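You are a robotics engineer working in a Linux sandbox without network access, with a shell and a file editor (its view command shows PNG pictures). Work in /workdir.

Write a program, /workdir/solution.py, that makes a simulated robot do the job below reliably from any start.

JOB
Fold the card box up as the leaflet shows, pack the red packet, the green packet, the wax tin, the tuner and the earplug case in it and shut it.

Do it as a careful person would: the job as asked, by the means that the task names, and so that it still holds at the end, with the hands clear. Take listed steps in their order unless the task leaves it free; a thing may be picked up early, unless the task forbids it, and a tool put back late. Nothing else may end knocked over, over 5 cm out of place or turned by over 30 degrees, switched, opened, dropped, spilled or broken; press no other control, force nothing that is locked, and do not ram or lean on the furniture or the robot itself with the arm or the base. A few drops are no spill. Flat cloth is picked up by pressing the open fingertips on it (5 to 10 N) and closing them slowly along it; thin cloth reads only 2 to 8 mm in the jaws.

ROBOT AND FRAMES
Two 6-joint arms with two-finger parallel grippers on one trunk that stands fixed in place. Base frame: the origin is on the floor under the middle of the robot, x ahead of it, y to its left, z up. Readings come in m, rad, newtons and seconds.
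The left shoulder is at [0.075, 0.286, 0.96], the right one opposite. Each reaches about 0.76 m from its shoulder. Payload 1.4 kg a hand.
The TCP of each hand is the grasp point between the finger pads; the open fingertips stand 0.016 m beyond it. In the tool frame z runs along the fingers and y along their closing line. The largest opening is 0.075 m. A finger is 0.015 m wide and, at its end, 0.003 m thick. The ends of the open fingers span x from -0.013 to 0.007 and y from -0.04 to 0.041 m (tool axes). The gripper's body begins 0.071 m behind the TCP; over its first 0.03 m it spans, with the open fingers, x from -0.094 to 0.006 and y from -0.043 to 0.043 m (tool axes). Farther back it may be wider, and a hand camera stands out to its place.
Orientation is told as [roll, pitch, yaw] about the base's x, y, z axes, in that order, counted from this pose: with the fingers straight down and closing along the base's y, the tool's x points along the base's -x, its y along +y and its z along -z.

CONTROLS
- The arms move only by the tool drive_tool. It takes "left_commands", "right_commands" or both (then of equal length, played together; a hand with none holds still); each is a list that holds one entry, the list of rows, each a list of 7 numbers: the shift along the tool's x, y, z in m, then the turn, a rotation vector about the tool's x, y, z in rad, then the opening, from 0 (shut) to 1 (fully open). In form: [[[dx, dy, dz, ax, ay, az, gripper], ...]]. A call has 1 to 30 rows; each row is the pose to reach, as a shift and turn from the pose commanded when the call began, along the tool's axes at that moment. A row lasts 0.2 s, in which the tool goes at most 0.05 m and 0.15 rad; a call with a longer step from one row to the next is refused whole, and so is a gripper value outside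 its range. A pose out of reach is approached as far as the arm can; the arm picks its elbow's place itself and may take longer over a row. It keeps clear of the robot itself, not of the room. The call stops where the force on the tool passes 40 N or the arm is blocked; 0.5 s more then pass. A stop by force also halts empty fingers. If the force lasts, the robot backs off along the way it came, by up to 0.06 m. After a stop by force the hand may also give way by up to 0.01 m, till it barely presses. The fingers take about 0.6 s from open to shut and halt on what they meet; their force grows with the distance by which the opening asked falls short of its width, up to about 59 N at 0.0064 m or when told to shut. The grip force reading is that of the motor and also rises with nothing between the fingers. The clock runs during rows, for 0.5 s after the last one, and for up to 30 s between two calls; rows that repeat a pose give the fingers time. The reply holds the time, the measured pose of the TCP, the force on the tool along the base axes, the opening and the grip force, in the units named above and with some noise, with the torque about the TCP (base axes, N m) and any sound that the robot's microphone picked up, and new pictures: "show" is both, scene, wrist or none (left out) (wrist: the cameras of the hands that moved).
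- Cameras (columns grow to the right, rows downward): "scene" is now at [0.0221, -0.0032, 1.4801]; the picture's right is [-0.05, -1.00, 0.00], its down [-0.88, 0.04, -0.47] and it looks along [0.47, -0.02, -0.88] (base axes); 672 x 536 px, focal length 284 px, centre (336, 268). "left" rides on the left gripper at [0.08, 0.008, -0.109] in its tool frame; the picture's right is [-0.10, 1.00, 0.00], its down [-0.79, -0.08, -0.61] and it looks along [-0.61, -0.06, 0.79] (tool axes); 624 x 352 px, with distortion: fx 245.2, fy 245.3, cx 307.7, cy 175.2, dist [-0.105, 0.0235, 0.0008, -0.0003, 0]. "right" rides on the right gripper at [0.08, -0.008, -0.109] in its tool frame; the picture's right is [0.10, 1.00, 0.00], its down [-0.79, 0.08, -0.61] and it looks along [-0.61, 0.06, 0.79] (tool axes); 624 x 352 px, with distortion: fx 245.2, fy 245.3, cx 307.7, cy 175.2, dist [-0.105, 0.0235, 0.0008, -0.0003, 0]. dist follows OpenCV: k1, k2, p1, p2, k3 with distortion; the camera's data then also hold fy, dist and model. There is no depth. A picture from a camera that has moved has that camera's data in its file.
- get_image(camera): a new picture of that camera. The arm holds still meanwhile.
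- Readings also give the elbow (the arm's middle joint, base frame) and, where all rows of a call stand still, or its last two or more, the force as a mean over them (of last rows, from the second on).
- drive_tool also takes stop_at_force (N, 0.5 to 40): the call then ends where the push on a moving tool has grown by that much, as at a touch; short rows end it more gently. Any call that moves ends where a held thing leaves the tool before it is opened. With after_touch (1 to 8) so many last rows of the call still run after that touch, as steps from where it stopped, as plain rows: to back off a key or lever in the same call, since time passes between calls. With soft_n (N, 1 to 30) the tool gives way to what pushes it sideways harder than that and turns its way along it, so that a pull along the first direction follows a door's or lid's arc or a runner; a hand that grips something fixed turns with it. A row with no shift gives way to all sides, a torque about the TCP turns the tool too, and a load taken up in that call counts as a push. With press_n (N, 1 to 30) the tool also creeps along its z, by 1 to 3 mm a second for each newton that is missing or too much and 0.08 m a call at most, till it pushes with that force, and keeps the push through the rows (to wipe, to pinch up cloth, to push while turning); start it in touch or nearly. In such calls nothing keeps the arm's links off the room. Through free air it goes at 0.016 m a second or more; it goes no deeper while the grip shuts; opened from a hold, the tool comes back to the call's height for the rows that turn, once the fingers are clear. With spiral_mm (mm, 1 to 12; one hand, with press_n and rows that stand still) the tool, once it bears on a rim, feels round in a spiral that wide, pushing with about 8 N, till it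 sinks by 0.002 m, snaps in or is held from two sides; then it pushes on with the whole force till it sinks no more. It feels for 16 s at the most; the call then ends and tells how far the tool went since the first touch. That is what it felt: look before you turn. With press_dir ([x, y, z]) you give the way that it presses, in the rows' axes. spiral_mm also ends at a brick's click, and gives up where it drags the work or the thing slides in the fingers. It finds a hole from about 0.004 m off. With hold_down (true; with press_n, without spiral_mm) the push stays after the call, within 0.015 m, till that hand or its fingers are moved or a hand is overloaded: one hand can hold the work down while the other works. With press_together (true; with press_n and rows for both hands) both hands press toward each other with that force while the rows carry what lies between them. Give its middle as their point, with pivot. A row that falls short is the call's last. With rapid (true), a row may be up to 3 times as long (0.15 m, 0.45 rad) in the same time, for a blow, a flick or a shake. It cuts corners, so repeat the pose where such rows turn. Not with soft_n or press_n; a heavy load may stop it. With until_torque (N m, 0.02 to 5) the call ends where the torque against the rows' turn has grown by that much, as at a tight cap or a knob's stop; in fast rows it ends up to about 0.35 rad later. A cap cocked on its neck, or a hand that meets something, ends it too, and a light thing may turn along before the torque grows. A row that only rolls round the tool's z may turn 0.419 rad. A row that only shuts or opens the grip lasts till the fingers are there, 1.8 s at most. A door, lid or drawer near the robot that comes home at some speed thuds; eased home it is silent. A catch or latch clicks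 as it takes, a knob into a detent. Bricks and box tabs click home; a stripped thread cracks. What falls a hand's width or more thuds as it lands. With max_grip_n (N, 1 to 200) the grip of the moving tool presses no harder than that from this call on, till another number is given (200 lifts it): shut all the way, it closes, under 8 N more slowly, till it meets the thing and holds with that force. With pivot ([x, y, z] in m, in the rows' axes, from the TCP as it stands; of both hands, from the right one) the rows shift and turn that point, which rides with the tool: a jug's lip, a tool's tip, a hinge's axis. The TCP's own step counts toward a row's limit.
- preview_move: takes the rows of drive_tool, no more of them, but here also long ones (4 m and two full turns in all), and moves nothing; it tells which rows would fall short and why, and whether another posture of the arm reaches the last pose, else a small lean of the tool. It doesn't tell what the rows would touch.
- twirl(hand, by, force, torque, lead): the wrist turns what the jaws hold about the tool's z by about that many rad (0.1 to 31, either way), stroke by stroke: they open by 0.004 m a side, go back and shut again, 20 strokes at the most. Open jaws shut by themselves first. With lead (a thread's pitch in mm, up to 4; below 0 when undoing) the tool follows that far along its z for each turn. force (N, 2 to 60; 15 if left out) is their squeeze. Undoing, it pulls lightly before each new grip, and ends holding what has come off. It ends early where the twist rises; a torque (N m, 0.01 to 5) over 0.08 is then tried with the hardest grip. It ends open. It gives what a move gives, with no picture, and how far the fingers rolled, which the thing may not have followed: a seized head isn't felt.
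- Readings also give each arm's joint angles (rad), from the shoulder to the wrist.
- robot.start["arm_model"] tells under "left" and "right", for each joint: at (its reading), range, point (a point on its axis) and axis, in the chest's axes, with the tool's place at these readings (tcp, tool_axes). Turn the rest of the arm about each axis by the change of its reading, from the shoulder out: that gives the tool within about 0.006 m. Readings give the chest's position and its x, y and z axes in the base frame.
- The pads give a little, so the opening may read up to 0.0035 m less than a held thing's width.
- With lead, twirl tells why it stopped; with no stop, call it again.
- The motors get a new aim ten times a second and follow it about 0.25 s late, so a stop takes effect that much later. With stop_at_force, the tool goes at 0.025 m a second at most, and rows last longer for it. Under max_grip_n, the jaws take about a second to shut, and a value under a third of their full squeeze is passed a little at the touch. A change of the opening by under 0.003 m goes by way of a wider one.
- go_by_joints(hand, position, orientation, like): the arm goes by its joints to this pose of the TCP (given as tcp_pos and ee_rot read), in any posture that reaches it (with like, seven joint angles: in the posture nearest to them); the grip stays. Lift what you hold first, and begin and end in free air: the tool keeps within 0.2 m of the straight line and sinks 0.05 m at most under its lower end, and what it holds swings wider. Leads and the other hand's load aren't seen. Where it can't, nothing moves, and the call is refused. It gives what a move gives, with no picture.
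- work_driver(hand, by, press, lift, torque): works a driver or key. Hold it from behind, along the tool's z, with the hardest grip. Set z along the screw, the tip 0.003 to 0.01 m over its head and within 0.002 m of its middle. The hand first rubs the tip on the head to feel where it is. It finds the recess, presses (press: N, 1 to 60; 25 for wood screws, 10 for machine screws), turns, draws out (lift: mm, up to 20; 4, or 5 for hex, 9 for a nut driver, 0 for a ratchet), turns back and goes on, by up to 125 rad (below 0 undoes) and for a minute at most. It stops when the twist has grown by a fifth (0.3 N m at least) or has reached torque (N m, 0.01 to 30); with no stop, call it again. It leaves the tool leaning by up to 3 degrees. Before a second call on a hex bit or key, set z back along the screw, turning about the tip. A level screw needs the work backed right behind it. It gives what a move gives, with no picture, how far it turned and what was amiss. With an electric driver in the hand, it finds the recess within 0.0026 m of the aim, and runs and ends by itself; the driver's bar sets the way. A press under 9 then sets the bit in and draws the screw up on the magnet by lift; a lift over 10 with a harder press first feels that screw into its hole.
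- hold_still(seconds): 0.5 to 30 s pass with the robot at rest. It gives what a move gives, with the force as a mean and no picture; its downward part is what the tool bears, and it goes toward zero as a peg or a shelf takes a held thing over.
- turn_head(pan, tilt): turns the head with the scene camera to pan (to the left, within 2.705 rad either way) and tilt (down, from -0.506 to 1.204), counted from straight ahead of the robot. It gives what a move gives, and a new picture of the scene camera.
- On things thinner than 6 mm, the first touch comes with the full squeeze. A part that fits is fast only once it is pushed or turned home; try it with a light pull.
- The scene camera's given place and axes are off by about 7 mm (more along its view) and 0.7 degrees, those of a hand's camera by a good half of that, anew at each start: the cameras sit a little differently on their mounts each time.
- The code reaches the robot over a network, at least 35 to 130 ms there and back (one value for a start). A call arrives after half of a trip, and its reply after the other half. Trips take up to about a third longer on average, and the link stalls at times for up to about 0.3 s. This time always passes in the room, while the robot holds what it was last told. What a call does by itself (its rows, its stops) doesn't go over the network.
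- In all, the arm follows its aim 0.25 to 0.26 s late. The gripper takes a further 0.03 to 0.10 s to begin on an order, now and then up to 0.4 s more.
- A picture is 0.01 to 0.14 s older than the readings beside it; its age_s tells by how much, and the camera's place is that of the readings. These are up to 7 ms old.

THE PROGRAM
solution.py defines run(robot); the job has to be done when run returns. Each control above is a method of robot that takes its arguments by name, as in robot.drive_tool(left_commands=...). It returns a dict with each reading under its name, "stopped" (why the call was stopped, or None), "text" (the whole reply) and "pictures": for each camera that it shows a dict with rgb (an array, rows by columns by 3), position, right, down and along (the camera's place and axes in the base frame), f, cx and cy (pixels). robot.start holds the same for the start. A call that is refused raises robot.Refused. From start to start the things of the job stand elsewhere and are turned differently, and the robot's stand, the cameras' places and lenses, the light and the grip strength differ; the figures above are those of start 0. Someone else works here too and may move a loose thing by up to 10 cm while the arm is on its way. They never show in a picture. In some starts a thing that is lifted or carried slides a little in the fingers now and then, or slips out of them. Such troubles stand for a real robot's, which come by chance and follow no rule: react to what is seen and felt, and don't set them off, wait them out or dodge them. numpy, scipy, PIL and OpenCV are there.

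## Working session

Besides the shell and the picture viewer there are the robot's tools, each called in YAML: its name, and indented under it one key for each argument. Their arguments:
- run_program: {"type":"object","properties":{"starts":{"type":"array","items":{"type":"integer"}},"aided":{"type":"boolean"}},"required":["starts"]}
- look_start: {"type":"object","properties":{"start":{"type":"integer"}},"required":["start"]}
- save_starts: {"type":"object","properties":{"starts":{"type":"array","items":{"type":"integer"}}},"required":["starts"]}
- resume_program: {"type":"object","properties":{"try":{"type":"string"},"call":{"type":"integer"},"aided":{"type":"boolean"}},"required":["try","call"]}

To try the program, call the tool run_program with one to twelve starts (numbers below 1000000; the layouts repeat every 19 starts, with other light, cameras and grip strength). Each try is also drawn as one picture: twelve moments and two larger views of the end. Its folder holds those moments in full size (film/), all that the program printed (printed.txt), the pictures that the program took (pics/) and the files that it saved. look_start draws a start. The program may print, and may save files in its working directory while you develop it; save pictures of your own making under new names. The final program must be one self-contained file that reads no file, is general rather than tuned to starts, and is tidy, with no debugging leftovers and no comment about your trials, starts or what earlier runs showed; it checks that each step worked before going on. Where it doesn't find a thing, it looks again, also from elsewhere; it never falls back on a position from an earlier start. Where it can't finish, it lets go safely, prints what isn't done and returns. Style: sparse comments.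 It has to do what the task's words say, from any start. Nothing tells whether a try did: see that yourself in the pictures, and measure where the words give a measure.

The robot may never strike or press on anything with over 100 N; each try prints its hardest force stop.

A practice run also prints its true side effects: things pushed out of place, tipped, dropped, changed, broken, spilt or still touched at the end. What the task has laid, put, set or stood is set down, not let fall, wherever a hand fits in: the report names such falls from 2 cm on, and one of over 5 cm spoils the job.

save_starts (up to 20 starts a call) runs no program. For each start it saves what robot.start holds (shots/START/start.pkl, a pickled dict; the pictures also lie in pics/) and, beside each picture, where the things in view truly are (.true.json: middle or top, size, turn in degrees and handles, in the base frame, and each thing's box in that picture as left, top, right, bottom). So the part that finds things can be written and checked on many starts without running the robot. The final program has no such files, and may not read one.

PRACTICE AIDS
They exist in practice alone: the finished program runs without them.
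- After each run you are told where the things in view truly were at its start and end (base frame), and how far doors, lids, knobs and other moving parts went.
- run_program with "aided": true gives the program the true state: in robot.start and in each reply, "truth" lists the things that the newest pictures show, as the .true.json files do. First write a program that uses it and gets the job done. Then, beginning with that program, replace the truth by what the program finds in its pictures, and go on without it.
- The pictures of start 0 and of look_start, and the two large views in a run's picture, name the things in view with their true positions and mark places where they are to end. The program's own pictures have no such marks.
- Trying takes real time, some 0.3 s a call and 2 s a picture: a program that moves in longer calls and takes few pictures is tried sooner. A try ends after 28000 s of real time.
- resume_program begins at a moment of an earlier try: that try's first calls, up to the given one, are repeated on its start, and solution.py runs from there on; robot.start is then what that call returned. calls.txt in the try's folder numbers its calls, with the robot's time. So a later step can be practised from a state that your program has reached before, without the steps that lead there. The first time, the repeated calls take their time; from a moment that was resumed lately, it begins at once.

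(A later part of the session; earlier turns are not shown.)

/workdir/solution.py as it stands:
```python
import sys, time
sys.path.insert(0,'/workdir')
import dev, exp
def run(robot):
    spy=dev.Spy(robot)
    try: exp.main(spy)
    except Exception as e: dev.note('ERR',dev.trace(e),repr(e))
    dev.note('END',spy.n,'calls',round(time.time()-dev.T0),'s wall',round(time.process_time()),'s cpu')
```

```bash
cd /workdir && cp good/v5.py solution.py && cat src/p1_arm.py src/p2_motion.py
```

```text
"""Fold a card mailer box from its flat blank, pack five things in it and shut it."""
import collections
import contextlib
import functools
import itertools
import re

import cv2
import numpy as np
from scipy.ndimage import gaussian_filter1d
from scipy.optimize import least_squares
from scipy.spatial import ConvexHull
from scipy.spatial.transform import Rotation

TABLE = 0.72
TABLE_FROM = 0.275
FINGERTIP = 0.016
OPENING = 0.075
UP = np.array([0.0, 0.0, 1.0])
DOWN = np.diag([-1.0, 1.0, -1.0])
LIMITS = np.array([[-2.583, 3.019], [-1.535, 2.059], [0.035, 3.054],
                   [-1.535, 1.535], [0.035, 3.106], [-2.059, 2.059]])
STIFFNESS = np.array([80.0, 80.0, 85.0, 12.0, 11.0, 11.0])


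class Trouble(Exception):
    """An attempt at a step did not work."""


class Failure(Exception):
    """A step cannot be done."""


def vec(*v):
    return np.array(v, float)


def unit(v):
    return v / np.linalg.norm(v, axis=-1, keepdims=True)


def rotv(v):
    return cv2.Rodrigues(np.asarray(v, float))[0]


def rotvec(R):
    return Rotation.from_matrix(R).as_rotvec()


def rx(deg):
    return rotv([np.radians(deg), 0, 0])


def ry(deg):
    return rotv([0, np.radians(deg), 0])


def rz(deg):
    return rotv([0, 0, np.radians(deg)])


def wrap(deg, period=360):
    return (deg + period / 2) % period - period / 2


def cross(a, b):
    return vec(a[1] * b[2] - a[2] * b[1], a[2] * b[0] - a[0] * b[2], a[0] * b[1] - a[1] * b[0])


class Arm:
    """Kinematics of one arm, and the difference between where it reads and where it is."""

    # joint offsets, base shift, base tilt, sag of the joints, camera shift, camera turn
    PRIOR = np.r_[[0] * 11, 0.01, 0.015, 0.05, 0.1, 0.1, [0] * 6]
    SPREAD = np.r_[[0.04] * 6, [0.02] * 3, [0.005] * 2, 0.008, 0.01, 0.03, 0.04, 0.1, [0.005] * 3, [0.007] * 3]

    def __init__(self, name):
        self.name = name
        self.side = 1.0 if name == 'left' else -1.0
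        self.base = vec(0.06, 0.3 * self.side, 0.96)
        self.error, self.mount, self.hidden = self.PRIOR.copy(), None, 0

    @property
    def root(self):
        return self.base + self.error[6:9]

    @property
    def drift(self):
        """How far the head's camera, by which the arm is gauged, misplaces everything."""
        ahead = self.base + [0.29, 0, -0.16]
        return self.real(ahead, DOWN)[0] - ahead

    @property
    def tucked(self):
        """How much nearer to the robot the wrist's offset brings the hand's camera."""
        return max(0, -0.17 * self.error[3])

    def bearing(self, p):
        return np.degrees(np.arctan2(p[1] - self.root[1], p[0] - self.root[0]))

    def joints(self, p, R):
        """Joint angles for a read pose, and their margin to the limits."""
        wrist = p - R @ [0.044, 0, 0.1663] - self.base
        az = np.arctan2(wrist[1], wrist[0])
        out, z = vec(np.cos(az), np.sin(az), 0), R[:, 2]
        lean = np.arcsin(max(-1, min(1, z[1] * out[0] - z[0] * out[1])))
        pitch = np.arctan2(z @ out, z[2]) % (2 * np.pi)
        u, v = wrist @ out - 0.02 - 0.074 * np.sin(pitch), wrist[2] - 0.074 * np.cos(pitch)
        c = (u * u + v * v - 0.264 ** 2 - 0.2523 ** 2) / (2 * 0.264 * 0.2523)
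        bend = np.arccos(max(-1, min(1, c)))
        lift = np.arctan2(u, v) - np.arctan2(0.2523 * np.sin(bend), 0.264 + 0.2523 * np.cos(bend))
        x = np.cos(pitch) * out - np.sin(pitch) * UP
        roll = np.arctan2(cross(x, R[:, 0]) @ z, x @ R[:, 0])
        q = vec(-self.side * az, lift, bend + 0.2402, pitch - lift - bend - 0.2402,
                np.pi / 2 + self.side * lean, -self.side * roll)
        return q, min((q - LIMITS[:, 0]).min(), (LIMITS[:, 1] - q).min(), (0.99 - c) * 2)

    def chain(self, q):
        """Tool pose and the places of shoulder, elbow and both wrist joints."""
        out = vec(np.cos(q[0]), -self.side * np.sin(q[0]), 0)

        def way(a):
            return np.sin(a) * out + np.cos(a) * UP
        shoulder = self.base + 0.02 * out
        elbow = shoulder + 0.264 * way(q[1])
        fore = elbow + 0.2523 * way(q[1] + q[2] - 0.2402)
        pitch, lean = q[1] + q[2] + q[3], self.side * (q[4] - np.pi / 2)
        wrist = fore + 0.074 * way(pitch)
        z = np.cos(lean) * way(pitch) + np.sin(lean) * cross(UP, out)
        x = rotv(-self.side * q[5] * z) @ way(pitch + np.pi / 2)
        R = np.array([x, cross(z, x), z]).T
        return wrist + R @ [0.044, 0, 0.1663], R, (shoulder, elbow, fore, wrist)

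    def levers(self, q):
        """Lever of the hand's weight about each joint but the first."""
        _, R, (shoulder, elbow, fore, wrist) = self.chain(q)
        across = cross(UP, unit(shoulder - self.base))
        weight = wrist + R @ [0.015, 0, 0.06]
        axes = (across, across, across, self.side * cross(unit(wrist - fore), across), -self.side * R[:, 2])
        return np.array([-cross(a, weight - at)[2] for a, at in zip(axes, (shoulder, elbow, fore, wrist, wrist))])

    def placed(self, q, levers, error):
        p, R, _ = self.chain(q + error[:6] + np.r_[0, error[11:16] * levers])
        tilt = rotv([error[9], error[10], 0])
        return self.base + tilt @ (p - self.base) + error[6:9], tilt @ R

    def camera(self, p, R, error):
        return p + R @ (self.mount[0] + error[16:19]), R @ rotv(error[19:]) @ self.mount[1]

    def real(self, p, R):
        q = self.joints(p, R)[0]
        return self.placed(q, self.levers(q), self.error)

    def read(self, p, R):
        tilt = rotv([self.error[9], self.error[10], 0]).T
        q = self.joints(self.base + tilt @ (p - self.error[6:9] - self.base), tilt @ R)[0] - self.error[:6]
        return self.chain(q - np.r_[0, self.error[11:16] * self.levers(q)])[:2]

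    def margin(self, p, R):
        return min(self.joints(p - self.error[6:9], R)[1] + 0.02, self.joints(*self.read(p, R))[1])

    def as_far_as(self, poses, retreat=0.0):
        """The part of a path that is in reach, and leaves the hand a way back along its fingers."""
        return list(itertools.takewhile(lambda pose: min(self.margin(*backed(pose, by)[:2]) for by in (0, retreat)) > 0, poses))

    def pushing(self, pose, force, at, torque=np.zeros(3)):
        """The pose to command so that the soft arm stays at this one while it pushes with a force at a point."""
        q = self.joints(*pose[:2])[0]
        (p, R, _), give = self.chain(q), np.zeros(6)
        for j, step in enumerate(np.eye(6) * 1e-5):
            moved, turned, _ = self.chain(q + step)
            spin = rotvec(turned @ R.T)
            give[j] = (force @ (moved - p + cross(spin, at - p)) + torque @ spin) / 1e-5 / STIFFNESS[j]
        return (*self.chain(q + give)[:2], pose[2])

    def spheres(self, p, R, gap):
        """Rows of x, y, z and radius that cover the hand (but for its fingertips) and the forearm."""
        y = gap / 2
        hand = [(x, s * w, z, r) for s in (1, -1) for x, w, z, r in (
            (-0.002, y + 0.007, -0.035, 0.008), (-0.045, y + 0.007, -0.035, 0.008),
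            (-0.008, y + 0.014, -0.06, 0.015), (-0.08, y + 0.01, -0.065, 0.015),
            (-0.01, 0.027, -0.086, 0.018), (-0.044, 0.027, -0.086, 0.018), (-0.078, 0.027, -0.086, 0.018))]
        hand += [(-0.044, 0, z, 0.03) for z in (-0.11, -0.14, -0.175)]
        hand = np.array(hand + [(0.088, 0.008 * self.side, -0.12, 0.024), (0.04, 0, -0.135, 0.01)])
        hand[:, :3] = hand[:, :3] @ R.T + p
        shoulder, elbow, fore, wrist = self.chain(self.joints(p, R)[0])[2]
        motor = wrist + 0.07 * cross(unit(wrist - fore), cross(UP, unit(shoulder - self.base)))
        links = [[*(fore + (elbow - fore) * t), 0.038] for t in np.arange(0, 1, 0.15)]
        return np.vstack([hand, [*motor, 0.038], [*wrist, 0.038], links])

    def room(self, p, R, gap=OPENING):
        """Clearance of the arm from the table, and from the robot's stand both as it reads and as it is."""
        read, real = self.spheres(*self.read(p, R), gap), self.spheres(p, R, gap)
        x, _, z, r = np.vstack([read, real - np.r_[self.drift, 0.017]]).T
        stand = np.hypot(np.maximum(x - 0.168, 0), np.maximum(z - 0.865, 0)) - r
        return min(stand.min(), (real[:, 2] - real[:, 3] - TABLE).min())

    def ease(self, pose):
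        """Below nought where a pose cannot be had, 1 where it is well clear of all limits."""
        return min(1, self.margin(*pose[:2]) / 0.15, (self.room(*pose) - 0.01) / 0.025)


# place, heading and lean of a parked hand
WATCH = {'left': ((0.29, 0.43, 0.9), -58, 28), 'right': ((0.27, -0.16, 0.92), 70, 34)}
ASIDE = {'left': ((0.25, 0.52, 0.95), 45, 0), 'right': ((0.3, -0.47, 0.93), -20, 0)}


class Hands:
    """Moves the hands to real poses; a pose is (TCP, tool axes, opening in m)."""

    def __init__(self, robot):
        self.robot = robot
        self.reply = robot.start
        self.arms = {h: Arm(h) for h in ('left', 'right')}
        self.sent = {h: self.reading(h) for h in self.arms}
        self.opening = {h: min(OPENING, self.gap(h)) for h in self.arms}
        self.lost, self.clicks, self.head = set(), 0, None
        self.headroom = dict.fromkeys(self.arms, 0.0)
        for h, arm in self.arms.items():
            view, (p, R) = View(robot.start['pictures'][h]), self.reading(h)
            arm.mount = R.T @ (view.eye - p), R.T @ view.axes

    def reading(self, h):
        return vec(*self.reply[h + '_tcp_pos']), Rotation.from_euler('xyz', self.reply[h + '_ee_rot']).as_matrix() @ DOWN

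    def pose(self, h):
        return self.arms[h].real(*self.reading(h))

    def aim(self, h):
        return (*self.arms[h].real(*self.sent[h]), self.opening[h])

    def gap(self, h):
        return self.reply[h + '_finger_gap']

    def squeeze(self, h):
        return self.reply[h + '_gripper_force']

    def rows(self, paths, speed, turn):
        rows = {h: [] for h in paths}
        last = {h: self.aim(h) for h in paths}
        for i in range(max(map(len, paths.values()))):
            goal = {h: path[min(i, len(path) - 1)] for h, path in paths.items()}
            spin = {h: rotvec(last[h][1].T @ goal[h][1]) for h in paths}
            time = max(max(np.linalg.norm(goal[h][0] - last[h][0]) / speed, np.linalg.norm(spin[h]) / turn) for h in paths)
            count = max(1, int(np.ceil(time / 0.2)))
            for h in paths:
                (p, R, gap), (q, _, to) = last[h], goal[h]
                rows[h] += [(p + (q - p) * t, R @ rotv(spin[h] * t), gap + (to - gap) * t)
                            for t in np.arange(1, count + 1) / count]
            last = goal
        return rows

    def move(self, paths, speed=0.2, turn=0.65, wait=0, anyhow=False, carrying=False, **options):
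        """Drive the hands through their lists of poses."""
        rows = {h: part + part[-1:] * wait for h, part in self.rows(paths, speed, turn).items()}
        for h in rows:
            if not anyhow and min(self.arms[h].margin(p, R) for p, R, _ in rows[h]) < min(-0.01, self.arms[h].margin(*self.aim(h)[:2]) - 0.02):
                note('unreachable', *[(i, len(rows[h]), p * 1e3, np.degrees(self.arms[h].joints(p, R)[0])) for i, (p, R, _) in enumerate(rows[h]) if self.arms[h].margin(p, R) < -0.01][:1])
                raise Trouble(f'the {h} hand cannot reach')
        for i in range(0, len(rows[h]), 30):
            stopped = self.drive({h: [(*self.arms[h].read(p, R), gap) for p, R, gap in part[i:i + 30]]
                                  for h, part in rows.items()}, options)
            if stopped and 'left the tool' in stopped and not carrying:
                row = re.search(r'in row (\d+)', self.reply['text'])
                done = min(i + (int(row[1]) if row else 30), len(rows[h]) - 1)
                return self.move({h: part[done:] for h, part in rows.items()}, 0.2, 0.65, **options)
            if stopped:
                raise Trouble(stopped)

    def drive(self, rows, options):
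        commands = {}
        for h, part in rows.items():
            p0, R0 = self.sent[h]
            commands[h + '_commands'] = [[np.r_[R0.T @ (p - p0), rotvec(R0.T @ R), np.clip(gap / OPENING, 0, 1)].tolist()
                                          for p, R, gap in part]]
        try:
            self.reply = self.robot.drive_tool(**commands, **options)
        except self.robot.Refused as refusal:
            raise Trouble(f'a move was refused: {refusal}')
        for h, part in rows.items():
            self.sent[h], self.opening[h] = part[-1][:2], part[-1][2]
        self.listen()
        stopped = 'a move fell short' if 'out of reach' in self.reply['text'] else self.reply['stopped']
        if stopped:
            self.sent = {h: self.reading(h) for h in self.arms}
            self.lost = set(self.arms)
        return stopped

    def listen(self):
        self.clicks += ''.join(re.findall(r'heard.*', self.reply['text'])).count('click')

    def hold(self, seconds):
        self.reply = {**self.reply, **self.robot.hold_still(seconds=seconds)}
        self.listen()

    def go(self, h, *poses, **options):
        return self.move({h: poses}, **options)

    def travel(self, h, pose, over=0.08, **options):
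        """Go to a pose through free air, turning as the joints allow and keeping the TCP over a height."""
        arm, ends, over = self.arms[h], [], max(over, self.headroom[h])
        for p, R, gap in (self.aim(h), pose):
            rise = max(0, TABLE + over - p[2])
            while rise > 0 and arm.margin(p + rise * UP, R) < 0.02:
                rise -= 0.01
            ends.append((p + max(0, rise) * UP, R, gap))
        a, b = (arm.joints(*arm.read(p, R))[0] for p, R, _ in ends)
        path = []
        for t in np.linspace(0, 1, int(np.abs(b - a).max() / 0.25) + 2)[1:-1]:
            p, R = arm.real(*arm.chain(a + (b - a) * t)[:2])
            dip = max(0, min(end[0][2] for end in ends) - p[2])
            path.append((p + dip * UP if arm.margin(p + dip * UP, R) > 0 else p, R, pose[2]))
        self.go(h, ends[0], *path, ends[1], pose, **options)

    def settle(self, h, pose, within=0.001, **options):
        """Go to a pose and take out what the joints' friction leaves; returns the pose commanded."""
        p, R, gap = pose
        self.go(h, pose, speed=0.1, **options)
        for _ in range(4):
            at, axes = self.pose(h)
            if np.linalg.norm(pose[0] - at) < within:
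                break
            p, R = p + 0.7 * (pose[0] - at), rotv(0.7 * rotvec(pose[1] @ axes.T)) @ R
            self.go(h, (p, R, gap), **options)
        return p, R, gap

    def park(self, h, aside=False):
        """Put a hand where its camera watches the work, or right out of the way."""
        p, heading, lean = (ASIDE if aside else WATCH)[h]
        pose = vec(*p), rz(heading) @ ry(-lean) @ DOWN, OPENING
        if np.linalg.norm(self.aim(h)[0] - p) > 0.0005:
            self.travel(h, pose, 0.14)
        if h in self.lost:
            # After a stop only a move by joints makes the commanded pose known again.
            p, R = self.sent[h] = self.arms[h].read(*pose[:2])
            try:
                self.reply = {**self.reply, **self.robot.go_by_joints(
                    hand=h, position=p.tolist(), orientation=Rotation.from_matrix(R @ DOWN).as_euler('xyz').tolist())}
                self.lost.discard(h)
            except self.robot.Refused:
                self.sent[h] = self.reading(h)

    def withdraw(self):
        """Let go and get both hands clear, from wherever they are."""
        low = sorted((h for h in self.arms if np.linalg.norm(self.pose(h)[0] - WATCH[h][0]) > 0.03), reverse=True)
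        for h in low:
            pose = *self.pose(h), min(OPENING, self.gap(h) + 0.02)
            for path in ([pose] * 4, [backed(pose, 0.04)], [raised(backed(pose, 0.04), 0.05)]):
                with contextlib.suppress(Trouble):
                    self.go(h, *path, speed=0.08, anyhow=True)
        for h in ('right', 'left') * 2:
            with contextlib.suppress(Trouble):
                self.park(h)

    def camera(self, h, p, R):
        """Where a hand's camera really is at a read pose."""
        arm = self.arms[h]
        return arm.camera(*arm.real(p, R), arm.error)

    def picture(self, name):
        self.reply = {**self.reply, **self.robot.get_image(camera=name)}
        view = View(self.reply['pictures'][name])
        if name in self.arms:
            view.eye, view.axes = self.camera(name, *self.reading(name))
            view.hidden = view.hidden + self.arms[name].hidden
        elif self.head:
            view.eye, view.axes = self.head
        for h in self.arms.keys() - {name}:
            view.hide(self.arms[h].spheres(*self.pose(h), self.gap(h)))
        return view
```

```bash
cd /workdir && cat src/p3_box.py src/p4b_track.py src/p5_moves.py src/p5b_push.py
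```

```text
def mirrored(half):
    return half + [(-x, y) for x, y in half[::-1]]


def panel_table():
    """Each panel of the blank: parent, a point on its crease, the way it lies from there, outline (mm)."""
    table = {
        'floor': (None, (0, 0), (0, 1), mirrored([(91.5, -71.5), (91.5, 71.5)])),
        'front': ('floor', (0, -71.5), (0, -1), mirrored([(89.5, -116.5), (89.5, -71.5)])),
        'top': ('front', (0, -116.5), (0, -1), mirrored([(89, -123.5), (89, -116.5)])),
        'inner': ('top', (0, -123.5), (0, -1), mirrored(
            [(33, -166), (36, -169), (65, -169), (68, -166), (86.5, -166), (89, -123.5)])),
        'back': ('floor', (0, 71.5), (0, 1), mirrored([(89.5, 71.5), (89.5, 116.5)])),
        'lid': ('back', (0, 116.5), (0, 1), mirrored([(86.5, 116.5), (86.5, 249.5)])),
        'flap': ('lid', (0, 249.5), (0, 1), mirrored([(83, 249.5), (69, 287)]))}
    for s, side in ((1, 'right'), (-1, 'left')):
        for name, parent, (x, y), (u, v), outline in (
                ('side', 'floor', (91.5, 0), (1, 0), [(91.5, -68.5), (136.5, -68.5), (136.5, 68.5), (91.5, 68.5)]),
                ('front ear', side + ' side', (115, -68.5), (0, -1),
                 [(94.5, -126.5), (125.5, -126.5), (135, -107), (135, -68.5), (94.5, -68.5)]),
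                ('back ear', side + ' side', (115, 68.5), (0, 1),
                 [(94.5, 68.5), (135, 68.5), (135, 101), (123.5, 120.7), (94.5, 120.7)]),
                ('wing', 'lid', (86.5, 190), (1, 0),
                 [(86.5, 121), (100, 129), (110, 140), (118, 152), (124.5, 167), (124.5, 229), (86.5, 242.7)])):
            table[f'{side} {name}'] = (parent, (s * x, y), (s * u, v), [(s * a, b) for a, b in outline[::s]])
    return {name: (parent, vec(*at, 0) / 1000, vec(*way, 0), np.array(outline) / 1000)
            for name, (parent, at, way, outline) in table.items()}


PANELS = panel_table()
CARD = 0.003


def edge_points(name, step=0.005):
    """Points on a panel's free edges and on its crease: place, outward way, whether on the crease."""
    parent, at, way, outline = PANELS[name]
    rows = []
    for a, b in zip(outline, np.roll(outline, -1, 0)):
        length, along = np.linalg.norm(b - a), unit(b - a)
        out = vec(along[1], -along[0], 0)
        if any(p == name and w @ out > 0.999 for p, _, w, _ in PANELS.values()):
            continue
        crease = parent is not None and way @ out < -0.999
        rows += [[*(a + along * s), 0, *out, crease] for s in np.arange(0.003, length - 0.002, step)]
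    return np.array(rows).reshape(-1, 7)


def lineage(name):
    return [name] + lineage(PANELS[name][0]) if name else []


EDGES = {name: edge_points(name) for name in PANELS}
BOUNDS = {name: ConvexHull(panel[3]).equations for name, panel in PANELS.items()}
HANGS_ON = {name: np.array([name in lineage(other) for other in PANELS]) for name in PANELS}


class Box:
    """Where the floor lies (x, y in m; yaw in degrees) and how far each crease is folded (degrees)."""

    def __init__(self, x, y, yaw, **folds):
        self.state = {'x': x, 'y': y, 'yaw': yaw, **dict.fromkeys(PANELS, 0.0), **folds}
        self.frames = {'floor': (vec(x, y, TABLE + CARD / 2), rz(yaw))}

    def __getitem__(self, key):
        return self.state[key]

    def changed(self, changes):
        return Box(**{**self.state, **changes})

    @property
    def place(self):
        return vec(self['x'], self['y'], self['yaw'])

    @property
    def height(self):
        return max(self.corners(name)[:, 2].max() for name in PANELS) - TABLE

    def rim(self):
        """Points along the free edges, in the floor's frame."""
        home = self.changed({'x': 0, 'y': 0, 'yaw': 0})
        frames = ((home.frame(name), e[e[:, 6] == 0, :3]) for name, e in EDGES.items())
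        return np.vstack([points @ R.T + p for (p, R), points in frames])[::7]

    def frame(self, name='floor'):
        """Shift and turn that take a panel from the flat blank to where it is."""
        if name not in self.frames:
            parent, at, way, _ = PANELS[name]
            (p, R), fold = self.frame(parent), rotv(cross(way, UP) * np.radians(self[name]))
            self.frames[name] = p + R @ (at - fold @ at), R @ fold
        return self.frames[name]

    def corners(self, name):
        p, R = self.frame(name)
        return PANELS[name][3] @ R[:, :2].T + p

    def motion(self, key, points, panels):
        """How points on these panels move as one figure of the state grows."""
        if key in ('x', 'y'):
            return np.eye(3)['xy'.index(key)]
        if key == 'yaw':
            return np.radians(np.cross(UP, points - self.at(0, 0, 0)))
        (p, R), (_, at, way, _) = self.frame(key), PANELS[key]
        return np.radians(np.cross(R @ cross(way, UP), points - p - R @ at)) * HANGS_ON[key][panels, None]

    def at(self, x, y, z):
        """A point given in mm from the floor's middle, z from the table."""
        return vec(self['x'], self['y'], TABLE) + rz(self['yaw']) @ vec(x, y, z) / 1000

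    def edges(self, eye):
        """Edge points seen from a place: point, outward way, way along, whether a crease, whether on the outline, panel."""
        parts = []
        for i, (name, e) in enumerate(EDGES.items()):
            p, R = self.frame(name)
            face = np.tile(R[:, 2] * np.sign((eye - p) @ R[:, 2]) * CARD / 2, (len(e), 1))
            parts.append((e[:, :3] @ R.T + p + face, face, e[:, 3:6] @ R.T, e[:, [4, 3, 5]] * [-1, 1, 1] @ R.T, e[:, 6] > 0, np.full(len(e), i)))
        points, face, out, along, crease, panel = map(np.concatenate, zip(*parts))
        seen = self.depth(eye, points) > 1 - 0.004 / np.linalg.norm(points - eye, axis=1)
        behind = 2 * face * ((((eye - points) * out).sum(1) > 0) & (points[:, 2] > TABLE + 1.5 * CARD))[:, None]
        outline = np.isinf(self.depth(eye, points - behind + 0.008 * out)) & ~crease
        return [part[seen] for part in (points - behind * outline[:, None], out, along, crease, outline, panel)]

    def depth(self, eye, points):
        """How far along the rays from the eye to these points the card is met first."""
        nearest = np.full(len(points), np.inf)
        for name in PANELS:
            p, R = self.frame(name)
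            start, rays = (eye - p) @ R, (points - eye) @ R
            t = -start[2] / (rays[:, 2] + 1e-12)
            met = (start + t[:, None] * rays) * [1, 1, 0] + UP
            hit = ((BOUNDS[name] @ met.T).max(0) < 0) & (t > 0)
            nearest[hit] = np.minimum(nearest[hit], t[hit])
        return nearest


PLACE = ['x', 'y', 'yaw']


def refine(views, box, spreads, reaches):
    """Fit the box's state to the edges in the pictures; spreads tells how far each figure may be off."""
    keys, start = list(spreads), box
    scale = vec(*spreads.values())
    for reach in reaches:
        rows, gaps = [], []
        for view in views:
            points, found, normal, panel = match_edges(view, box, reach)
            pixels = view.project(points)
            rows.append(np.array([((view.project(points + 1e-3 * box.motion(key, points, panel)) - pixels) * normal).sum(1)
                                  for key in keys]).T * 1e3 * scale)
            gaps.append(((found - pixels) * normal).sum(1))
        rows, gaps, step = np.vstack(rows), np.concatenate(gaps), np.zeros(len(keys))
        moved = vec(*(box[key] - start[key] for key in keys)) / scale
        for width in (reach / 2, reach / 4, reach / 6):
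            weight = 1 / (1 + ((gaps - rows @ step) / width) ** 2)
            step = np.linalg.solve(rows.T * weight @ rows + np.eye(len(keys)), rows.T @ (weight * gaps) - moved)
        box = box.changed({key: box[key] + by for key, by in zip(keys, step * scale)})
    return box


def silhouette(view, box):
    shape = np.zeros(view.light.shape, np.uint8)
    for name in PANELS:
        cv2.fillConvexPoly(shape, np.int32(view.project(box.corners(name)).clip(-2000, 2000) * 16), 1, shift=4)
    return shape


def card_map(view, box):
    """From 1 where the picture has the card's colour to -1 where it has not."""
    shape = silhouette(view, box)
    near = (cv2.dilate(shape, np.ones((41, 41))) > 0) & (view.hidden == 0)
    table, card = np.percentile(view.brown[near], (15, 80)) if near.any() else (0, 1)
    level = (view.brown - table) / (card - table + 1e-6)
    return np.clip(np.minimum(4 * level - 2, 9 - 4 * level), -1, 1) * (view.hidden == 0)


def support(views, maps, box):
    """How well the pictures bear out the box's edges and outline."""
    total = sum(0.06 * cards[silhouette(view, box) > 0].sum() for view, cards in zip(views, maps))
    for view in views:
        _, _, crease, _, pixels, normal, length = edges_in(view, box)
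        (u, v), (a, b) = normal.T, sample(view.ridges, pixels).T
        total += ((np.maximum(0, a * (u * u - v * v) + b * 2 * u * v) - 0.25) * np.sqrt(np.minimum(length, 0.7)))[view.sees(pixels) & ~crease].sum()
    return total


def track(views, box, unsure, loose):
    """The box as the pictures show it; unsure creases may stand at any angle, loose ones may have given a little."""
    place = {'x': 0.01, 'y': 0.01, 'yaw': 3}
    found = find_outline(views[0], box, range(-30, 31, 3), 1.0)[0]
    maps = [card_map(view, found) for view in views[:2]]
    box = max((refine(views[:1], guess, place, (6, 4, 3)) for guess in (box, found)), key=lambda guess: support(views, maps, guess))
    for name in sorted(unsure, key=lambda name: len(lineage(name))) * (1 + (len(unsure) > 1)):
        angles = np.r_[box[name], np.arange(0, 94, 2) if name in ('back', 'lid') else np.arange(0, 118, 4)]
        scores = [support(views, maps, box.changed({name: angle})) - min(7, 0.3 * abs(angle - box[name])) for angle in angles]
        box = refine(views, box.changed({name: angles[np.argmax(scores)]}), {**place, name: 5}, (3,))
    for name in loose:
        give = max(range(-30, 19, 6), key=lambda by: support(views, maps, box.changed({name: box[name] + by})) - 12 * (by != 0))
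        box = box.changed({name: box[name] + give})
    return refine(views, box, {**place, **dict.fromkeys(loose, 0.25), **dict.fromkeys(unsure, 4)}, (4, 3, 2))


def track_lid(views, box):
    """The box with its lid shut, stuck ajar or sprung open, whichever the pictures bear out best."""
    spreads = {'x': 0.01, 'y': 0.01, 'yaw': 3, 'back': 3, 'lid': 3, 'flap': 5}
    guesses = [box.changed({'back': back, 'lid': lid, 'flap': flap})
               for back, lid, flap in [(88, 92, 87), (86, 80, 55), *[(50, lid, 63) for lid in range(0, 61, 10)]]]
    fits = [refine(views, track(views, guess, [], []), spreads, (6, 4, 3, 2)) for guess in guesses]
    maps = [card_map(view, fits[0]) for view in views[:2]]
    return max(fits, key=lambda fit: support(views, maps, fit))


def tool_axes(fingers, closing):
    return np.c_[cross(closing, fingers), closing, fingers]


def tip_pose(tips, fingers, closing, gap):
    return tips - FINGERTIP * fingers, tool_axes(fingers, closing), gap


def raised(pose, by):
    return pose[0] + by * UP, pose[1], pose[2]


def backed(pose, by):
    return pose[0] - by * pose[1][:, 2], pose[1], pose[2]


def opened(pose, gap):
    return pose[0], pose[1], gap


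def off_table(pose):
    p, R, gap = pose
    lowest = p[2] + FINGERTIP * R[2, 2] - 0.007 * abs(R[2, 0]) - (gap / 2 + 0.003) * abs(R[2, 1])
    return raised(pose, max(0, TABLE + 0.002 - lowest))


def swing(start, end, step=12):
    return np.linspace(start, end, int(abs(end - start) / step) + 2)


class Crease:
    """Poses of a hand at one spot of a crease of the lid, or of a panel that lies on the table."""

    def __init__(self, arm, box, name, spot, length, slant=None):
        p, R = box.frame('lid' if PANELS[name][0] == 'lid' else 'floor')
        self.arm, self.length, self.inset = arm, length, 0.0
        self.place, self.way, self.up = p + R @ vec(*spot, 0) / 1000, R @ PANELS[name][2], R[:, 2]
        self.flip = np.sign(cross(self.up, self.way) @ (arm.base - self.place))
        self.aloft = self.place[2] > TABLE + 0.04
        self.slant = max(range(0, 31, 5) if slant is None else [slant], key=lambda slant: min(
            0.15, *(arm.margin(*self.hand(self.place + r * self.ray(a), a, 0, slant)[:2]) for a, r in ((36, 0.06), (150, 0.02)))))

    def ray(self, angle):
        return np.cos(np.radians(angle)) * self.way + np.sin(np.radians(angle)) * self.up

    def hand(self, tips, angle, gap, slant=None):
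        slant = np.radians(self.slant if slant is None else slant)
        back = np.cos(slant) * self.ray(angle) + np.sin(slant) * self.flip * cross(self.up, self.way)
        return tip_pose(tips, -back, self.flip * self.ray(angle - 90), gap)

    def pinch(self, angle, press, spare=0.0):
        """One fingertip presses just inside the crease, the other is at the flap's edge."""
        sink = 0.00015 * press * UP
        inner = self.place - max(self.inset, 0.002 + min(spare, 0.005)) * self.way + CARD / 2 * UP - sink
        outer = self.place + (self.length + spare) * self.ray(angle) + CARD / 2 * self.ray(angle - 90) - 0.67 * sink
        tilt = np.degrees(np.arcsin(unit(outer - inner)[2]))
        return self.arm.pushing(self.hand((inner + outer) / 2, 90 + tilt, np.linalg.norm(outer - inner), 0), -press * UP, inner)

    def grip(self, angle, radius, gap=0.0):
        """The pads on both faces of the flap."""
        return self.hand(self.place + radius * self.ray(angle), angle, gap)


def carried(pose, box, places):
    """The poses of a hand that slides the box through places given as x, y and yaw."""
    p, R, gap = pose
    path, last = [], vec(box['x'], box['y'], box['yaw'])
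    for place in places:
        for x, y, yaw in np.linspace(last, place, len(swing(last[2], place[2])))[1:]:
            turn = rz(yaw - box['yaw'])
            path.append((vec(x, y, TABLE) + turn @ (p - box.at(0, 0, 0)), turn @ R, gap))
        last = place
    return path


def station(arm, spot, bearing, radius, yaw):
    """The box's place that has a spot of it at a bearing and radius from an arm, turned by yaw from that bearing."""
    centre = arm.root + rz(bearing) @ vec(radius, 0, 0) - rz(bearing + yaw) @ vec(*spot, 0) / 1000
    return vec(centre[0], centre[1], bearing + yaw)


def on_inner_wall(crease, front, top, inner, reach, off=0.0):
    total = front + top + inner
    return (crease.place + 0.045 * crease.ray(front) + 0.007 * crease.ray(front + top)
            + reach * crease.ray(total) + off * crease.ray(total - 90))


def sprung(angle):
    """Where a crease comes to rest after it was bent this far."""
    return max(0, 0.58 * angle - 8)


class Clutter:
    """How far each place of the table is from the other things on it."""

    LOW, HIGH, STEP = vec(0.0, -0.5), vec(1.0, 0.8), 0.005

    def __init__(self, view, box):
        shade = np.log(view.rgb + 25)
        busy = cv2.morphologyEx(shade, cv2.MORPH_GRADIENT, np.ones((3, 3))).max(2)
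        taken = np.uint8(view.plan(busy, self.LOW, self.HIGH, self.STEP, TABLE) > 0.25)
        card = np.zeros_like(taken)
        for _, _, _, outline in PANELS.values():
            cv2.fillPoly(card, [np.int32(self.cells(np.array([box.at(x, y, 0) for x, y in outline * 1000])))], 1)
        taken[cv2.dilate(card, np.ones((7, 7))) > 0] = 0
        taken[:int(TABLE_FROM / self.STEP)] = 0
        self.distance = cv2.distanceTransform(1 - taken, cv2.DIST_L2, 5) * self.STEP

    def cells(self, points):
        return ((points[..., :2] - self.LOW) / self.STEP)[..., ::-1]

    def gap(self, points):
        i, j = (np.clip(np.int32((points[..., k] - self.LOW[k]) / self.STEP), 0, n - 1) for k, n in enumerate(self.distance.shape))
        return self.distance[i, j]

    def crowding(self, places, rim):
        """How much of an outline lies on or near other things when the box is at these places."""
        return np.maximum(0, 1 - self.gap(spread_out(places, rim)) / 0.02).mean(-1)


def spread_out(places, points):
    """Points of the box's frame on the table, for each row of x, y and yaw."""
    flat = (points[..., 0] + 1j * points[..., 1]) * np.exp(1j * np.radians(places[..., 2:]))
    return places[..., None, :2] + np.stack([flat.real, flat.imag], -1)


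def pushes():
    """Ways to push the flat blank by an edge: the spot, the way inward, and the places it then goes through."""
    balance, gyration, found = vec(0, 0.054, 0), 0.132, []
    spots = [((136.5, y), (-1, 0)) for y in (-88, -45, 0, 45, 85)] + [((124.5, 200), (-1, 0)), ((87.5, -148), (-1, 0))]
    spots += [((x, 287), (0, -1)) for x in (12, 50)] + [((x, -167), (0, 1)) for x in (12, 50)]
    for (at, way), s, skew, length in itertools.product(spots, (1, -1), (-0.18, 0.18), (0.025, 0.05, 0.08, 0.12, 0.17, 0.22)):
        spot, inward = vec(s * at[0], at[1], 0) / 1000, vec(s * way[0], way[1], 0)
        force = inward + skew * cross(UP, inward)
        spin = cross(spot - balance, force)[2] / gyration ** 2
        pole = balance + cross(UP, force) / spin
        turns = np.linspace(0, np.degrees(length / np.linalg.norm(spot - pole)) * np.sign(spin), 5)
        found.append((spot, inward, [[*(pole - rz(a) @ pole)[:2], a] for a in turns]))
    return [np.array(part) for part in zip(*found)]


def plan_push(arm, box, clutter):
    """The first of up to three pushes that bring the blank to its first station, as the fingertip's path."""
    spots, inward, steps = pushes()
    places, costs, firsts, best = box.place[None], np.zeros(1), None, (np.inf, 0)
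    for _ in range(3):
        ways = np.concatenate([spread_out(places[:, None], steps), places[:, None, None, 2:] + steps[..., 2:]], -1)
        tips = spread_out(ways[:, :, [0, 0, 1, 2, 3, 4]], (spots[:, None] - inward[:, None] * np.c_[[0.022] + [0.004] * 5])[:, :, None])[..., 0, :]
        reach = np.linalg.norm(tips - arm.root[:2], axis=-1)
        barred = (reach < 0.21) | (reach > 0.57) | (tips[..., 0] < TABLE_FROM) | (clutter.gap(tips) < 0.025)
        barred = barred.any(-1) | ((reach[..., 1:] > 0.46) & (np.diff(reach) > 0.4 * np.linalg.norm(np.diff(tips, axis=2), axis=-1))).any(-1)
        cost = costs[:, None] + 1 + 100 * barred + 25 * clutter.crowding(ways[:, :, 1:], box.rim()).sum(-1)
        cost = (cost + np.maximum(0, np.maximum(200 * (TABLE_FROM + 0.03 - ways[..., 0]), 30 * (ways[..., 1] - 0.3))).max(-1)).ravel()
        if firsts is None:
            paths, firsts = tips[0], np.arange(len(spots))
        else:
            firsts = np.repeat(firsts, len(spots))
        places = ways[:, :, -1].reshape(-1, 3)
        total = cost + np.interp(off_first_station(arm, places), (0, 0.65, 1.2, 12), (0, 0.5, 10, 55))
        order = np.argsort(total)
        best = min(best, (total[order[0]], firsts[order[0]]))
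        keep = order[np.sort(np.unique(np.round(places[order] / [0.04, 0.04, 15]), axis=0, return_index=True)[1])[:30]]
        places, costs, firsts = places[keep], cost[keep], firsts[keep]
    note('plan', best[0]); PLAN[:] = [steps[best[1]]]
    if best[0] > 100:
        raise Trouble('the blank cannot be pushed into place')
    return np.c_[paths[best[1]], np.full(6, TABLE)]


def off_first_station(arm, places):
    """How far the left side's crease is from lying along a ray from the arm, in easy reach; up to 1 will do."""
    spot = spread_out(places, vec(-0.0915, 0.02)[None])[..., 0, :] - arm.root[:2]
    bearing = np.degrees(np.arctan2(spot[..., 1], spot[..., 0]))
    return np.linalg.norm([(np.linalg.norm(spot, axis=-1) - 0.335) / 0.048, (bearing + 13) / 19,
                           wrap(places[..., 2] + 92 - bearing) / 17], 4, axis=0)
PLAN = []  #DEV
```

```bash
cd /workdir && sed -n 1,290p src/p6_job.py
```

```text
SETTING = 25
SIDES = {-1: 'left', 1: 'right'}
LOCKED = {'front': 89.5, 'top': 82, 'inner': 97, **{name: 89.5 for name in PANELS if name.endswith(('side', 'front ear'))}}


class Bench:
    """The hands, what is known of the box, and the moves that all folds share."""

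    def __init__(self, robot):
        self.robot, self.hands = robot, Hands(robot)
        self.box = self.clutter = None
        self.working, self.further = [], collections.Counter()

    @property
    def left(self):
        return self.hands.arms['left']

    @property
    def right(self):
        return self.hands.arms['right']

    def achieve(self, what, creases, done, action, tries=12):
        """Repeat an action until its result is seen."""
        self.working = creases
        for _ in range(tries):
            if done():
                return
            mark(self, what)
            try:
                action()
            except Trouble as trouble:
                note('TROUBLE', str(trouble)[:70], trace(trouble))
                print(f'{what}: {trouble}')
                self.recover()
        if not done():
            raise Failure(what)

    def recover(self):
        self.hands.withdraw()
        if 'lid' in self.working:
            self.look_at_lid()
        else:
            self.look()

    def expect(self, changes):
        self.box = self.box.changed(changes)

    def watch(self):
        for h in ('right', 'left'):
            self.hands.park(h)
        return [self.hands.picture(name) for name in ('scene', 'right', 'left')]

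    def look(self, changes=None):
        """See how the box lies now; changes are the angles that the last move should have left."""
        fixed = LOCKED if self.hands.clicks else {}
        guess = self.box.changed({**(changes or {}), **fixed})
        moved = [*(self.working if changes is None else changes)] + ['back'] * int(guess['back'] > 15)
        unsure = [name for name in PANELS if name in moved and name not in fixed]
        loose = [name for name in PANELS if guess[name] > 35 and name not in (*unsure, *fixed, 'back', 'lid')]
        seen = track(self.watch(), guess, unsure, loose)
        self.box = seen.changed({name: (seen[name] + guess[name]) / 2 for name in unsure
                                 if abs(seen[name] - guess[name]) < 7 and name not in ('back', 'lid')})
        self.hands.headroom['left'] = self.box.height + 0.045

    def look_at_lid(self):
        self.box = track_lid(self.watch(), self.box)
        self.hands.headroom['left'] = self.box.height + 0.045

    def find_flat(self):
        """Find the flat blank with the head's camera; tells how far it has moved."""
        hands, before = self.hands, self.box
        for h in sorted(hands.arms, key=lambda h: -abs(hands.pose(h)[0][1])):
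            hands.park(h, aside=True)
        for pan in (0.1, 0.4, -0.3):
            if hands.head is None:
                self.robot.turn_head(pan=pan, tilt=1.1)
                hands.hold(1)
            view = hands.picture('scene')
            box, score = find_outline(view, Box(0.4, 0.2, 0), range(-180, 180, 3))
            if score > 0.45:
                break
        else:
            raise Failure('finding the blank')
        self.box = refine([view], box, {'x': 0.02, 'y': 0.02, 'yaw': 5}, (6, 4, 3, 2))
        if hands.head is None and align_camera(view, self.box, 0.007, 0.012, (4, 3, 2)) is not None:
            hands.head = view.eye, view.axes
        self.clutter = Clutter(view, self.box)
        note('flat', score, self.box.place * [1e3, 1e3, 1], off_first_station(self.left, self.box.place))
        return np.inf if before is None else np.linalg.norm(self.box.at(0, 200, 0) - before.at(0, 200, 0))

    def learn_arm(self, h):
        for _ in range(3):
            try:
                calibrate(self.hands, h, self.box)
                good = True
            except Trouble as trouble:
                note('TROUBLE', trouble)
                print(trouble)
                good = False
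            if self.find_flat() < 0.003 and good:
                return
            self.hands.arms[h].error = Arm.PRIOR.copy()
        raise Failure(f'gauging the {h} arm')

    def push_blank(self):
        """Push the flat blank by an edge, with the fingertips sliding lightly on the table."""
        path = []
        for tip in plan_push(self.left, self.box, self.clutter):
            lean = np.interp(np.linalg.norm((tip - self.left.root)[:2]), (0.43, 0.57), (0, 36))
            R = rz(self.left.bearing(tip)) @ ry(-lean) @ DOWN
            path.append(self.left.pushing((tip - R @ [0.005, 0, FINGERTIP], R, 0.001), -3 * UP, tip))
        self.hands.travel('left', raised(path[0], 0.025))
        self.hands.go('left', path[0], *path, speed=0.05, wait=2)
        self.hands.go('left', raised(path[-1], 0.04), speed=0.08)

    def lay_blank(self):
        for _ in range(20):
            if off_first_station(self.left, self.box.place) < 1:
                return
            try:
                self.push_blank()
            except Trouble:
                self.hands.withdraw()
            self.find_flat()
        raise Failure('pushing the blank into reach')

    def crease(self, name, spot, length=0.0):
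        return Crease(self.left, self.box, name, spot, length)

    def lift_flap(self, crease, to=55, spare=0.005):
        """One fingertip pins the card by the crease while the other hooks the flap's edge and lifts it."""
        hands, above = self.hands, crease.pinch(0, 0, 0.005)
        hands.travel('left', raised(crease.pinch(0, 0, spare), 0.008), 0.1)
        hands.settle('left', raised(above, 0.005))
        hands.go('left', crease.pinch(0, 4, 0.005), crease.pinch(0, 4), crease.pinch(0, 4), crease.pinch(0, 21), speed=0.04)
        hands.go('left', opened(crease.pinch(0, 21), 0.02), max_grip_n=12, wait=3)
        for angle in swing(10, to):
            hands.go('left', opened(crease.pinch(angle, min(21, 29 - angle / 4)), 0.02), turn=0.3)
            hooked = hands.gap('left') > crease.length - 0.012
            if not hooked:
                break
        note(' lift', angle, round(hands.gap('left') * 1e3))
        hands.go('left', crease.pinch(angle - 5, 0, 0.007), raised(crease.pinch(angle / 2, 0, 0.007), 0.07))
        return hooked

    def grasp(self, *path):
        self.hands.go('left', *path, speed=0.06, max_grip_n=200, wait=4)
        if not 0.0008 < self.hands.gap('left') < 0.0055:
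            raise Trouble('the card is not between the fingers')

    def take_flap(self, crease, rest):
        """Get the pads on both faces of a raised flap; returns its angle and the fingertips' radius."""
        hands, angle = self.hands, max(rest, 30 if crease.aloft else 36)
        edge = crease.place + crease.length * crease.ray(rest)
        overlap = min(crease.length - 0.014, 0.028, (edge[2] - TABLE - 0.008) / np.sin(np.radians(angle)))
        mouth = edge + crease.ray(angle + 90) * (0.005 if rest < 36 else 0)
        wide = 0.05 if crease.aloft else np.interp(rest, (45, 65), (0.026, 0.042))
        hands.travel('left', crease.hand(mouth + 0.02 * crease.ray(angle) + 0.03 * UP, max(angle, 50), wide), 0.1)
        hands.go('left', crease.hand(mouth + 0.015 * crease.ray(angle), angle, wide),
                 off_table(crease.hand(mouth - 0.004 * crease.ray(angle), angle, wide)),
                 off_table(crease.hand(mouth - overlap * crease.ray(angle), angle, wide - 0.004)), speed=0.06)
        self.grasp(*[off_table(crease.grip(angle, crease.length - overlap, gap)) for gap in (0.016, 0.008, 0)])
        return angle, crease.length - overlap

    def let_go(self, h, gap=0.025):
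        pose = opened(self.hands.aim(h), gap)
        self.hands.go(h, pose, pose, pose, backed(pose, 0.04))

    def fold_flap(self, name, spot, length, to, most, slant=None, dip=0):
        """Raise a flap, or bend a raised one so far over that it springs back to where it should stand."""
        # A raised lid is dipped while its flaps are bent, so that the box bears on the table.
        crease, dipped = (Crease(self.left, self.box.changed({'back': self.box['back'] - by}), name, spot, length, slant) for by in (0, dip))
        if not crease.aloft and length * np.sin(np.radians(self.box[name])) < 0.0135:
            self.lift_flap(crease)
            return self.look({name: 23 + self.box[name] / 2})
        start, radius = self.take_flap(crease, self.box[name])
        deep = length - radius > 0.018
        end = min(most, to + self.further[name]) if deep else 85
        self.hands.go('left', *[dipped.grip(a, radius) for a in swing(start, end)], wait=2)
        if deep:
            self.further[name] += 4
            for _ in range(self.further[name] // 4):
                self.hands.hold(SETTING)
        note(' bent', self.robot.true.get(name))
        rest = sprung(end) + (10 if deep else 2)
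        self.hands.go('left', *[dipped.grip(a, radius) for a in swing(end, rest)], crease.grip(rest, radius))
        self.let_go('left')
        self.look({name: sprung(end) + 9.5 * deep})

    def slide_box(self, *places):
        """Take the box by a standing side and slide it."""
        box, grips = self.box, []
        for (y, slant), s, flip in itertools.product(((0, 0), (25, 0), (50, 0), (45, 18), (45, -18)), SIDES, (1, -1)):
            name = f'{SIDES[s]} side'
            if box[name] > 55 and (y < 30 or box[f'{SIDES[s]} back ear'] < 20):
                crease, angle = self.crease(name, (91.5 * s, y), 0.045), np.clip(box[name] + 1, 80, 88.5)
                crease.flip = flip
                grips.append(crease.hand(crease.place + 0.02 * crease.ray(angle), angle, 0, slant))

        def ease(pose):
            return min(self.left.ease(pose), self.left.ease(backed(pose, 0.04)))
        paths = [self.left.as_far_as([grip, *carried(grip, box, places)], 0.045) for grip in grips]
        path = max(paths, key=lambda path: min(map(ease, path), default=-99) + 0.2 * len(path), default=[])
        if not path:
            raise Trouble('no standing side is in reach to take the box by')
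        grip = path[0]
        self.hands.travel('left', opened(backed(grip, 0.04), 0.03), 0.1)
        self.grasp(opened(grip, 0.03), grip)
        self.hands.go('left', *path, speed=0.12, turn=0.5, wait=1)
        p, R = self.hands.pose('left')
        turn = R @ grip[1].T
        self.expect(dict(zip(PLACE, (*(p + turn @ (box.at(0, 0, 0) - grip[0]))[:2], wrap(box['yaw'] + np.degrees(rotvec(turn)[2]))))))
        self.let_go('left')
        self.look({})

    def bring(self, place, within=0.02):
        """Slide the box to a place, round the other things, unless it lies there."""
        for _ in range(4):
            here = self.box.place
            way = place - here
            if np.linalg.norm(way[:2]) < within and abs(way[2]) < 350 * within:
                return
            goal = here + way / np.ceil(abs(way[2]) / 135 + 1e-6)

            def cost(aside):
                places = np.vstack([np.linspace(end, (here + goal) / 2 + aside, 6) for end in (here, goal)])
                return self.clutter.crowding(places, self.box.rim()).sum() + np.linalg.norm(aside) + (places[-1, 0] < 0.3)
            aside = min((vec(x, y, 0) for x in (0, -0.04) for y in (0, -0.04, 0.04) if abs(way[2]) > 40 or x == y == 0), key=cost)
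            self.slide_box((here + goal) / 2 + aside, goal)

    def near_arm(self, x, y, yaw, least=0.295):
        """A place for the box, following the left arm's own offset but keeping off the robot."""
        return vec(max(x + self.left.error[6], least + self.left.drift[0]), y + self.left.error[7], yaw)

    def pin(self, h, y, press):
        """Shut fingertips pin the card, leaning toward their own arm."""
        crease = Crease(self.hands.arms[h], self.box, *(('back', (-15, y)) if h == 'left' else ('front', (10, y))), 0)
        pose = crease.hand(crease.place + 0.003 * UP, 48, 0, 0)
        self.hands.travel(h, raised(pose, 0.02), 0.1)
        self.hands.go(h, pose, crease.arm.pushing(pose, -press * UP, crease.place), speed=0.08)
        return pose


class Folder(Bench):
    """The folds of the leaflet."""

    def fold_side(self, s):
        name = f'{SIDES[s]} side'
        if s > 0:
            self.bring(station(self.left, (91.5, 20), -22, 0.31 + self.left.tucked, -90), 0.035)
        elif self.box[name] < 12 and off_first_station(self.left, self.box.place) > 1.25:
            self.lay_blank()
        self.fold_flap(name, (91.5 * s, 20), 0.045, 140, 143)

    def swing_ear(self, side, end):
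        """One fingertip pins the flat wall while the other swings the ear in."""
        self.bring(self.near_arm(0.315, 0.17, -68) if end > 0 else self.near_arm(0.35, 0.19, 10))
        box, hands, name = self.box, self.hands, f"{SIDES[side]} {'back' if end > 0 else 'front'} ear"
        pin = box.at(35 * side, 92 if end > 0 else -108, 3)

        def compass(angle, press):
            foot = pin - 0.0001 * press * UP
            span = box.at((91.5 - 40 * np.sin(np.radians(angle))) * side, (68.5 + 40 * np.cos(np.radians(angle))) * end, 3) - pin
            span += np.interp(angle, (70, 105), (0.14, 0.45)) * np.linalg.norm(span) * UP
            closing = unit(span)
            pose = tip_pose(foot + span / 2, unit(closing * closing[2] - UP), -side * end * closing, np.linalg.norm(span))
            return self.left.pushing(pose, -press * UP, foot)
        arc = swing(0, (140 if end > 0 else 120) + min(self.further[name], 8))
        hands.travel('left', raised(compass(-26, 0), 0.05), 0.1)
        hands.go('left', raised(compass(-26, 0), 0.008), speed=0.08, max_grip_n=200)
        hands.go('left', compass(-26, 16), *[compass(a, 16) for a in arc], speed=0.05, turn=0.5, wait=2)
        self.further[name] += 4
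        hands.hold(SETTING)
        note(' swung', self.robot.true.get(name))
        hands.go('left', *[compass(a, 16) for a in swing(arc[-1], 48)], compass(48, 0), raised(compass(48, 0), 0.07), speed=0.1)
        self.look({name: 93 if end > 0 else 76})

    def curl_front(self):
        """Bend the crease at the top of the front wall while that wall is pinned flat."""
        self.bring(station(self.left, (-22, -116.5), -20, 0.3, 8))
        if self.box['top'] + self.box['inner'] < 13:
            crease = self.crease('top', (-22, -116.5), 0.0495)
            # A fingertip on the narrow top strip would leave all of the bend to the next crease.
            crease.inset = 0.005
            lifted = self.lift_flap(crease, 48)
            self.expect({'inner': 5})
            self.look({'top': 10})
            if not lifted:
```

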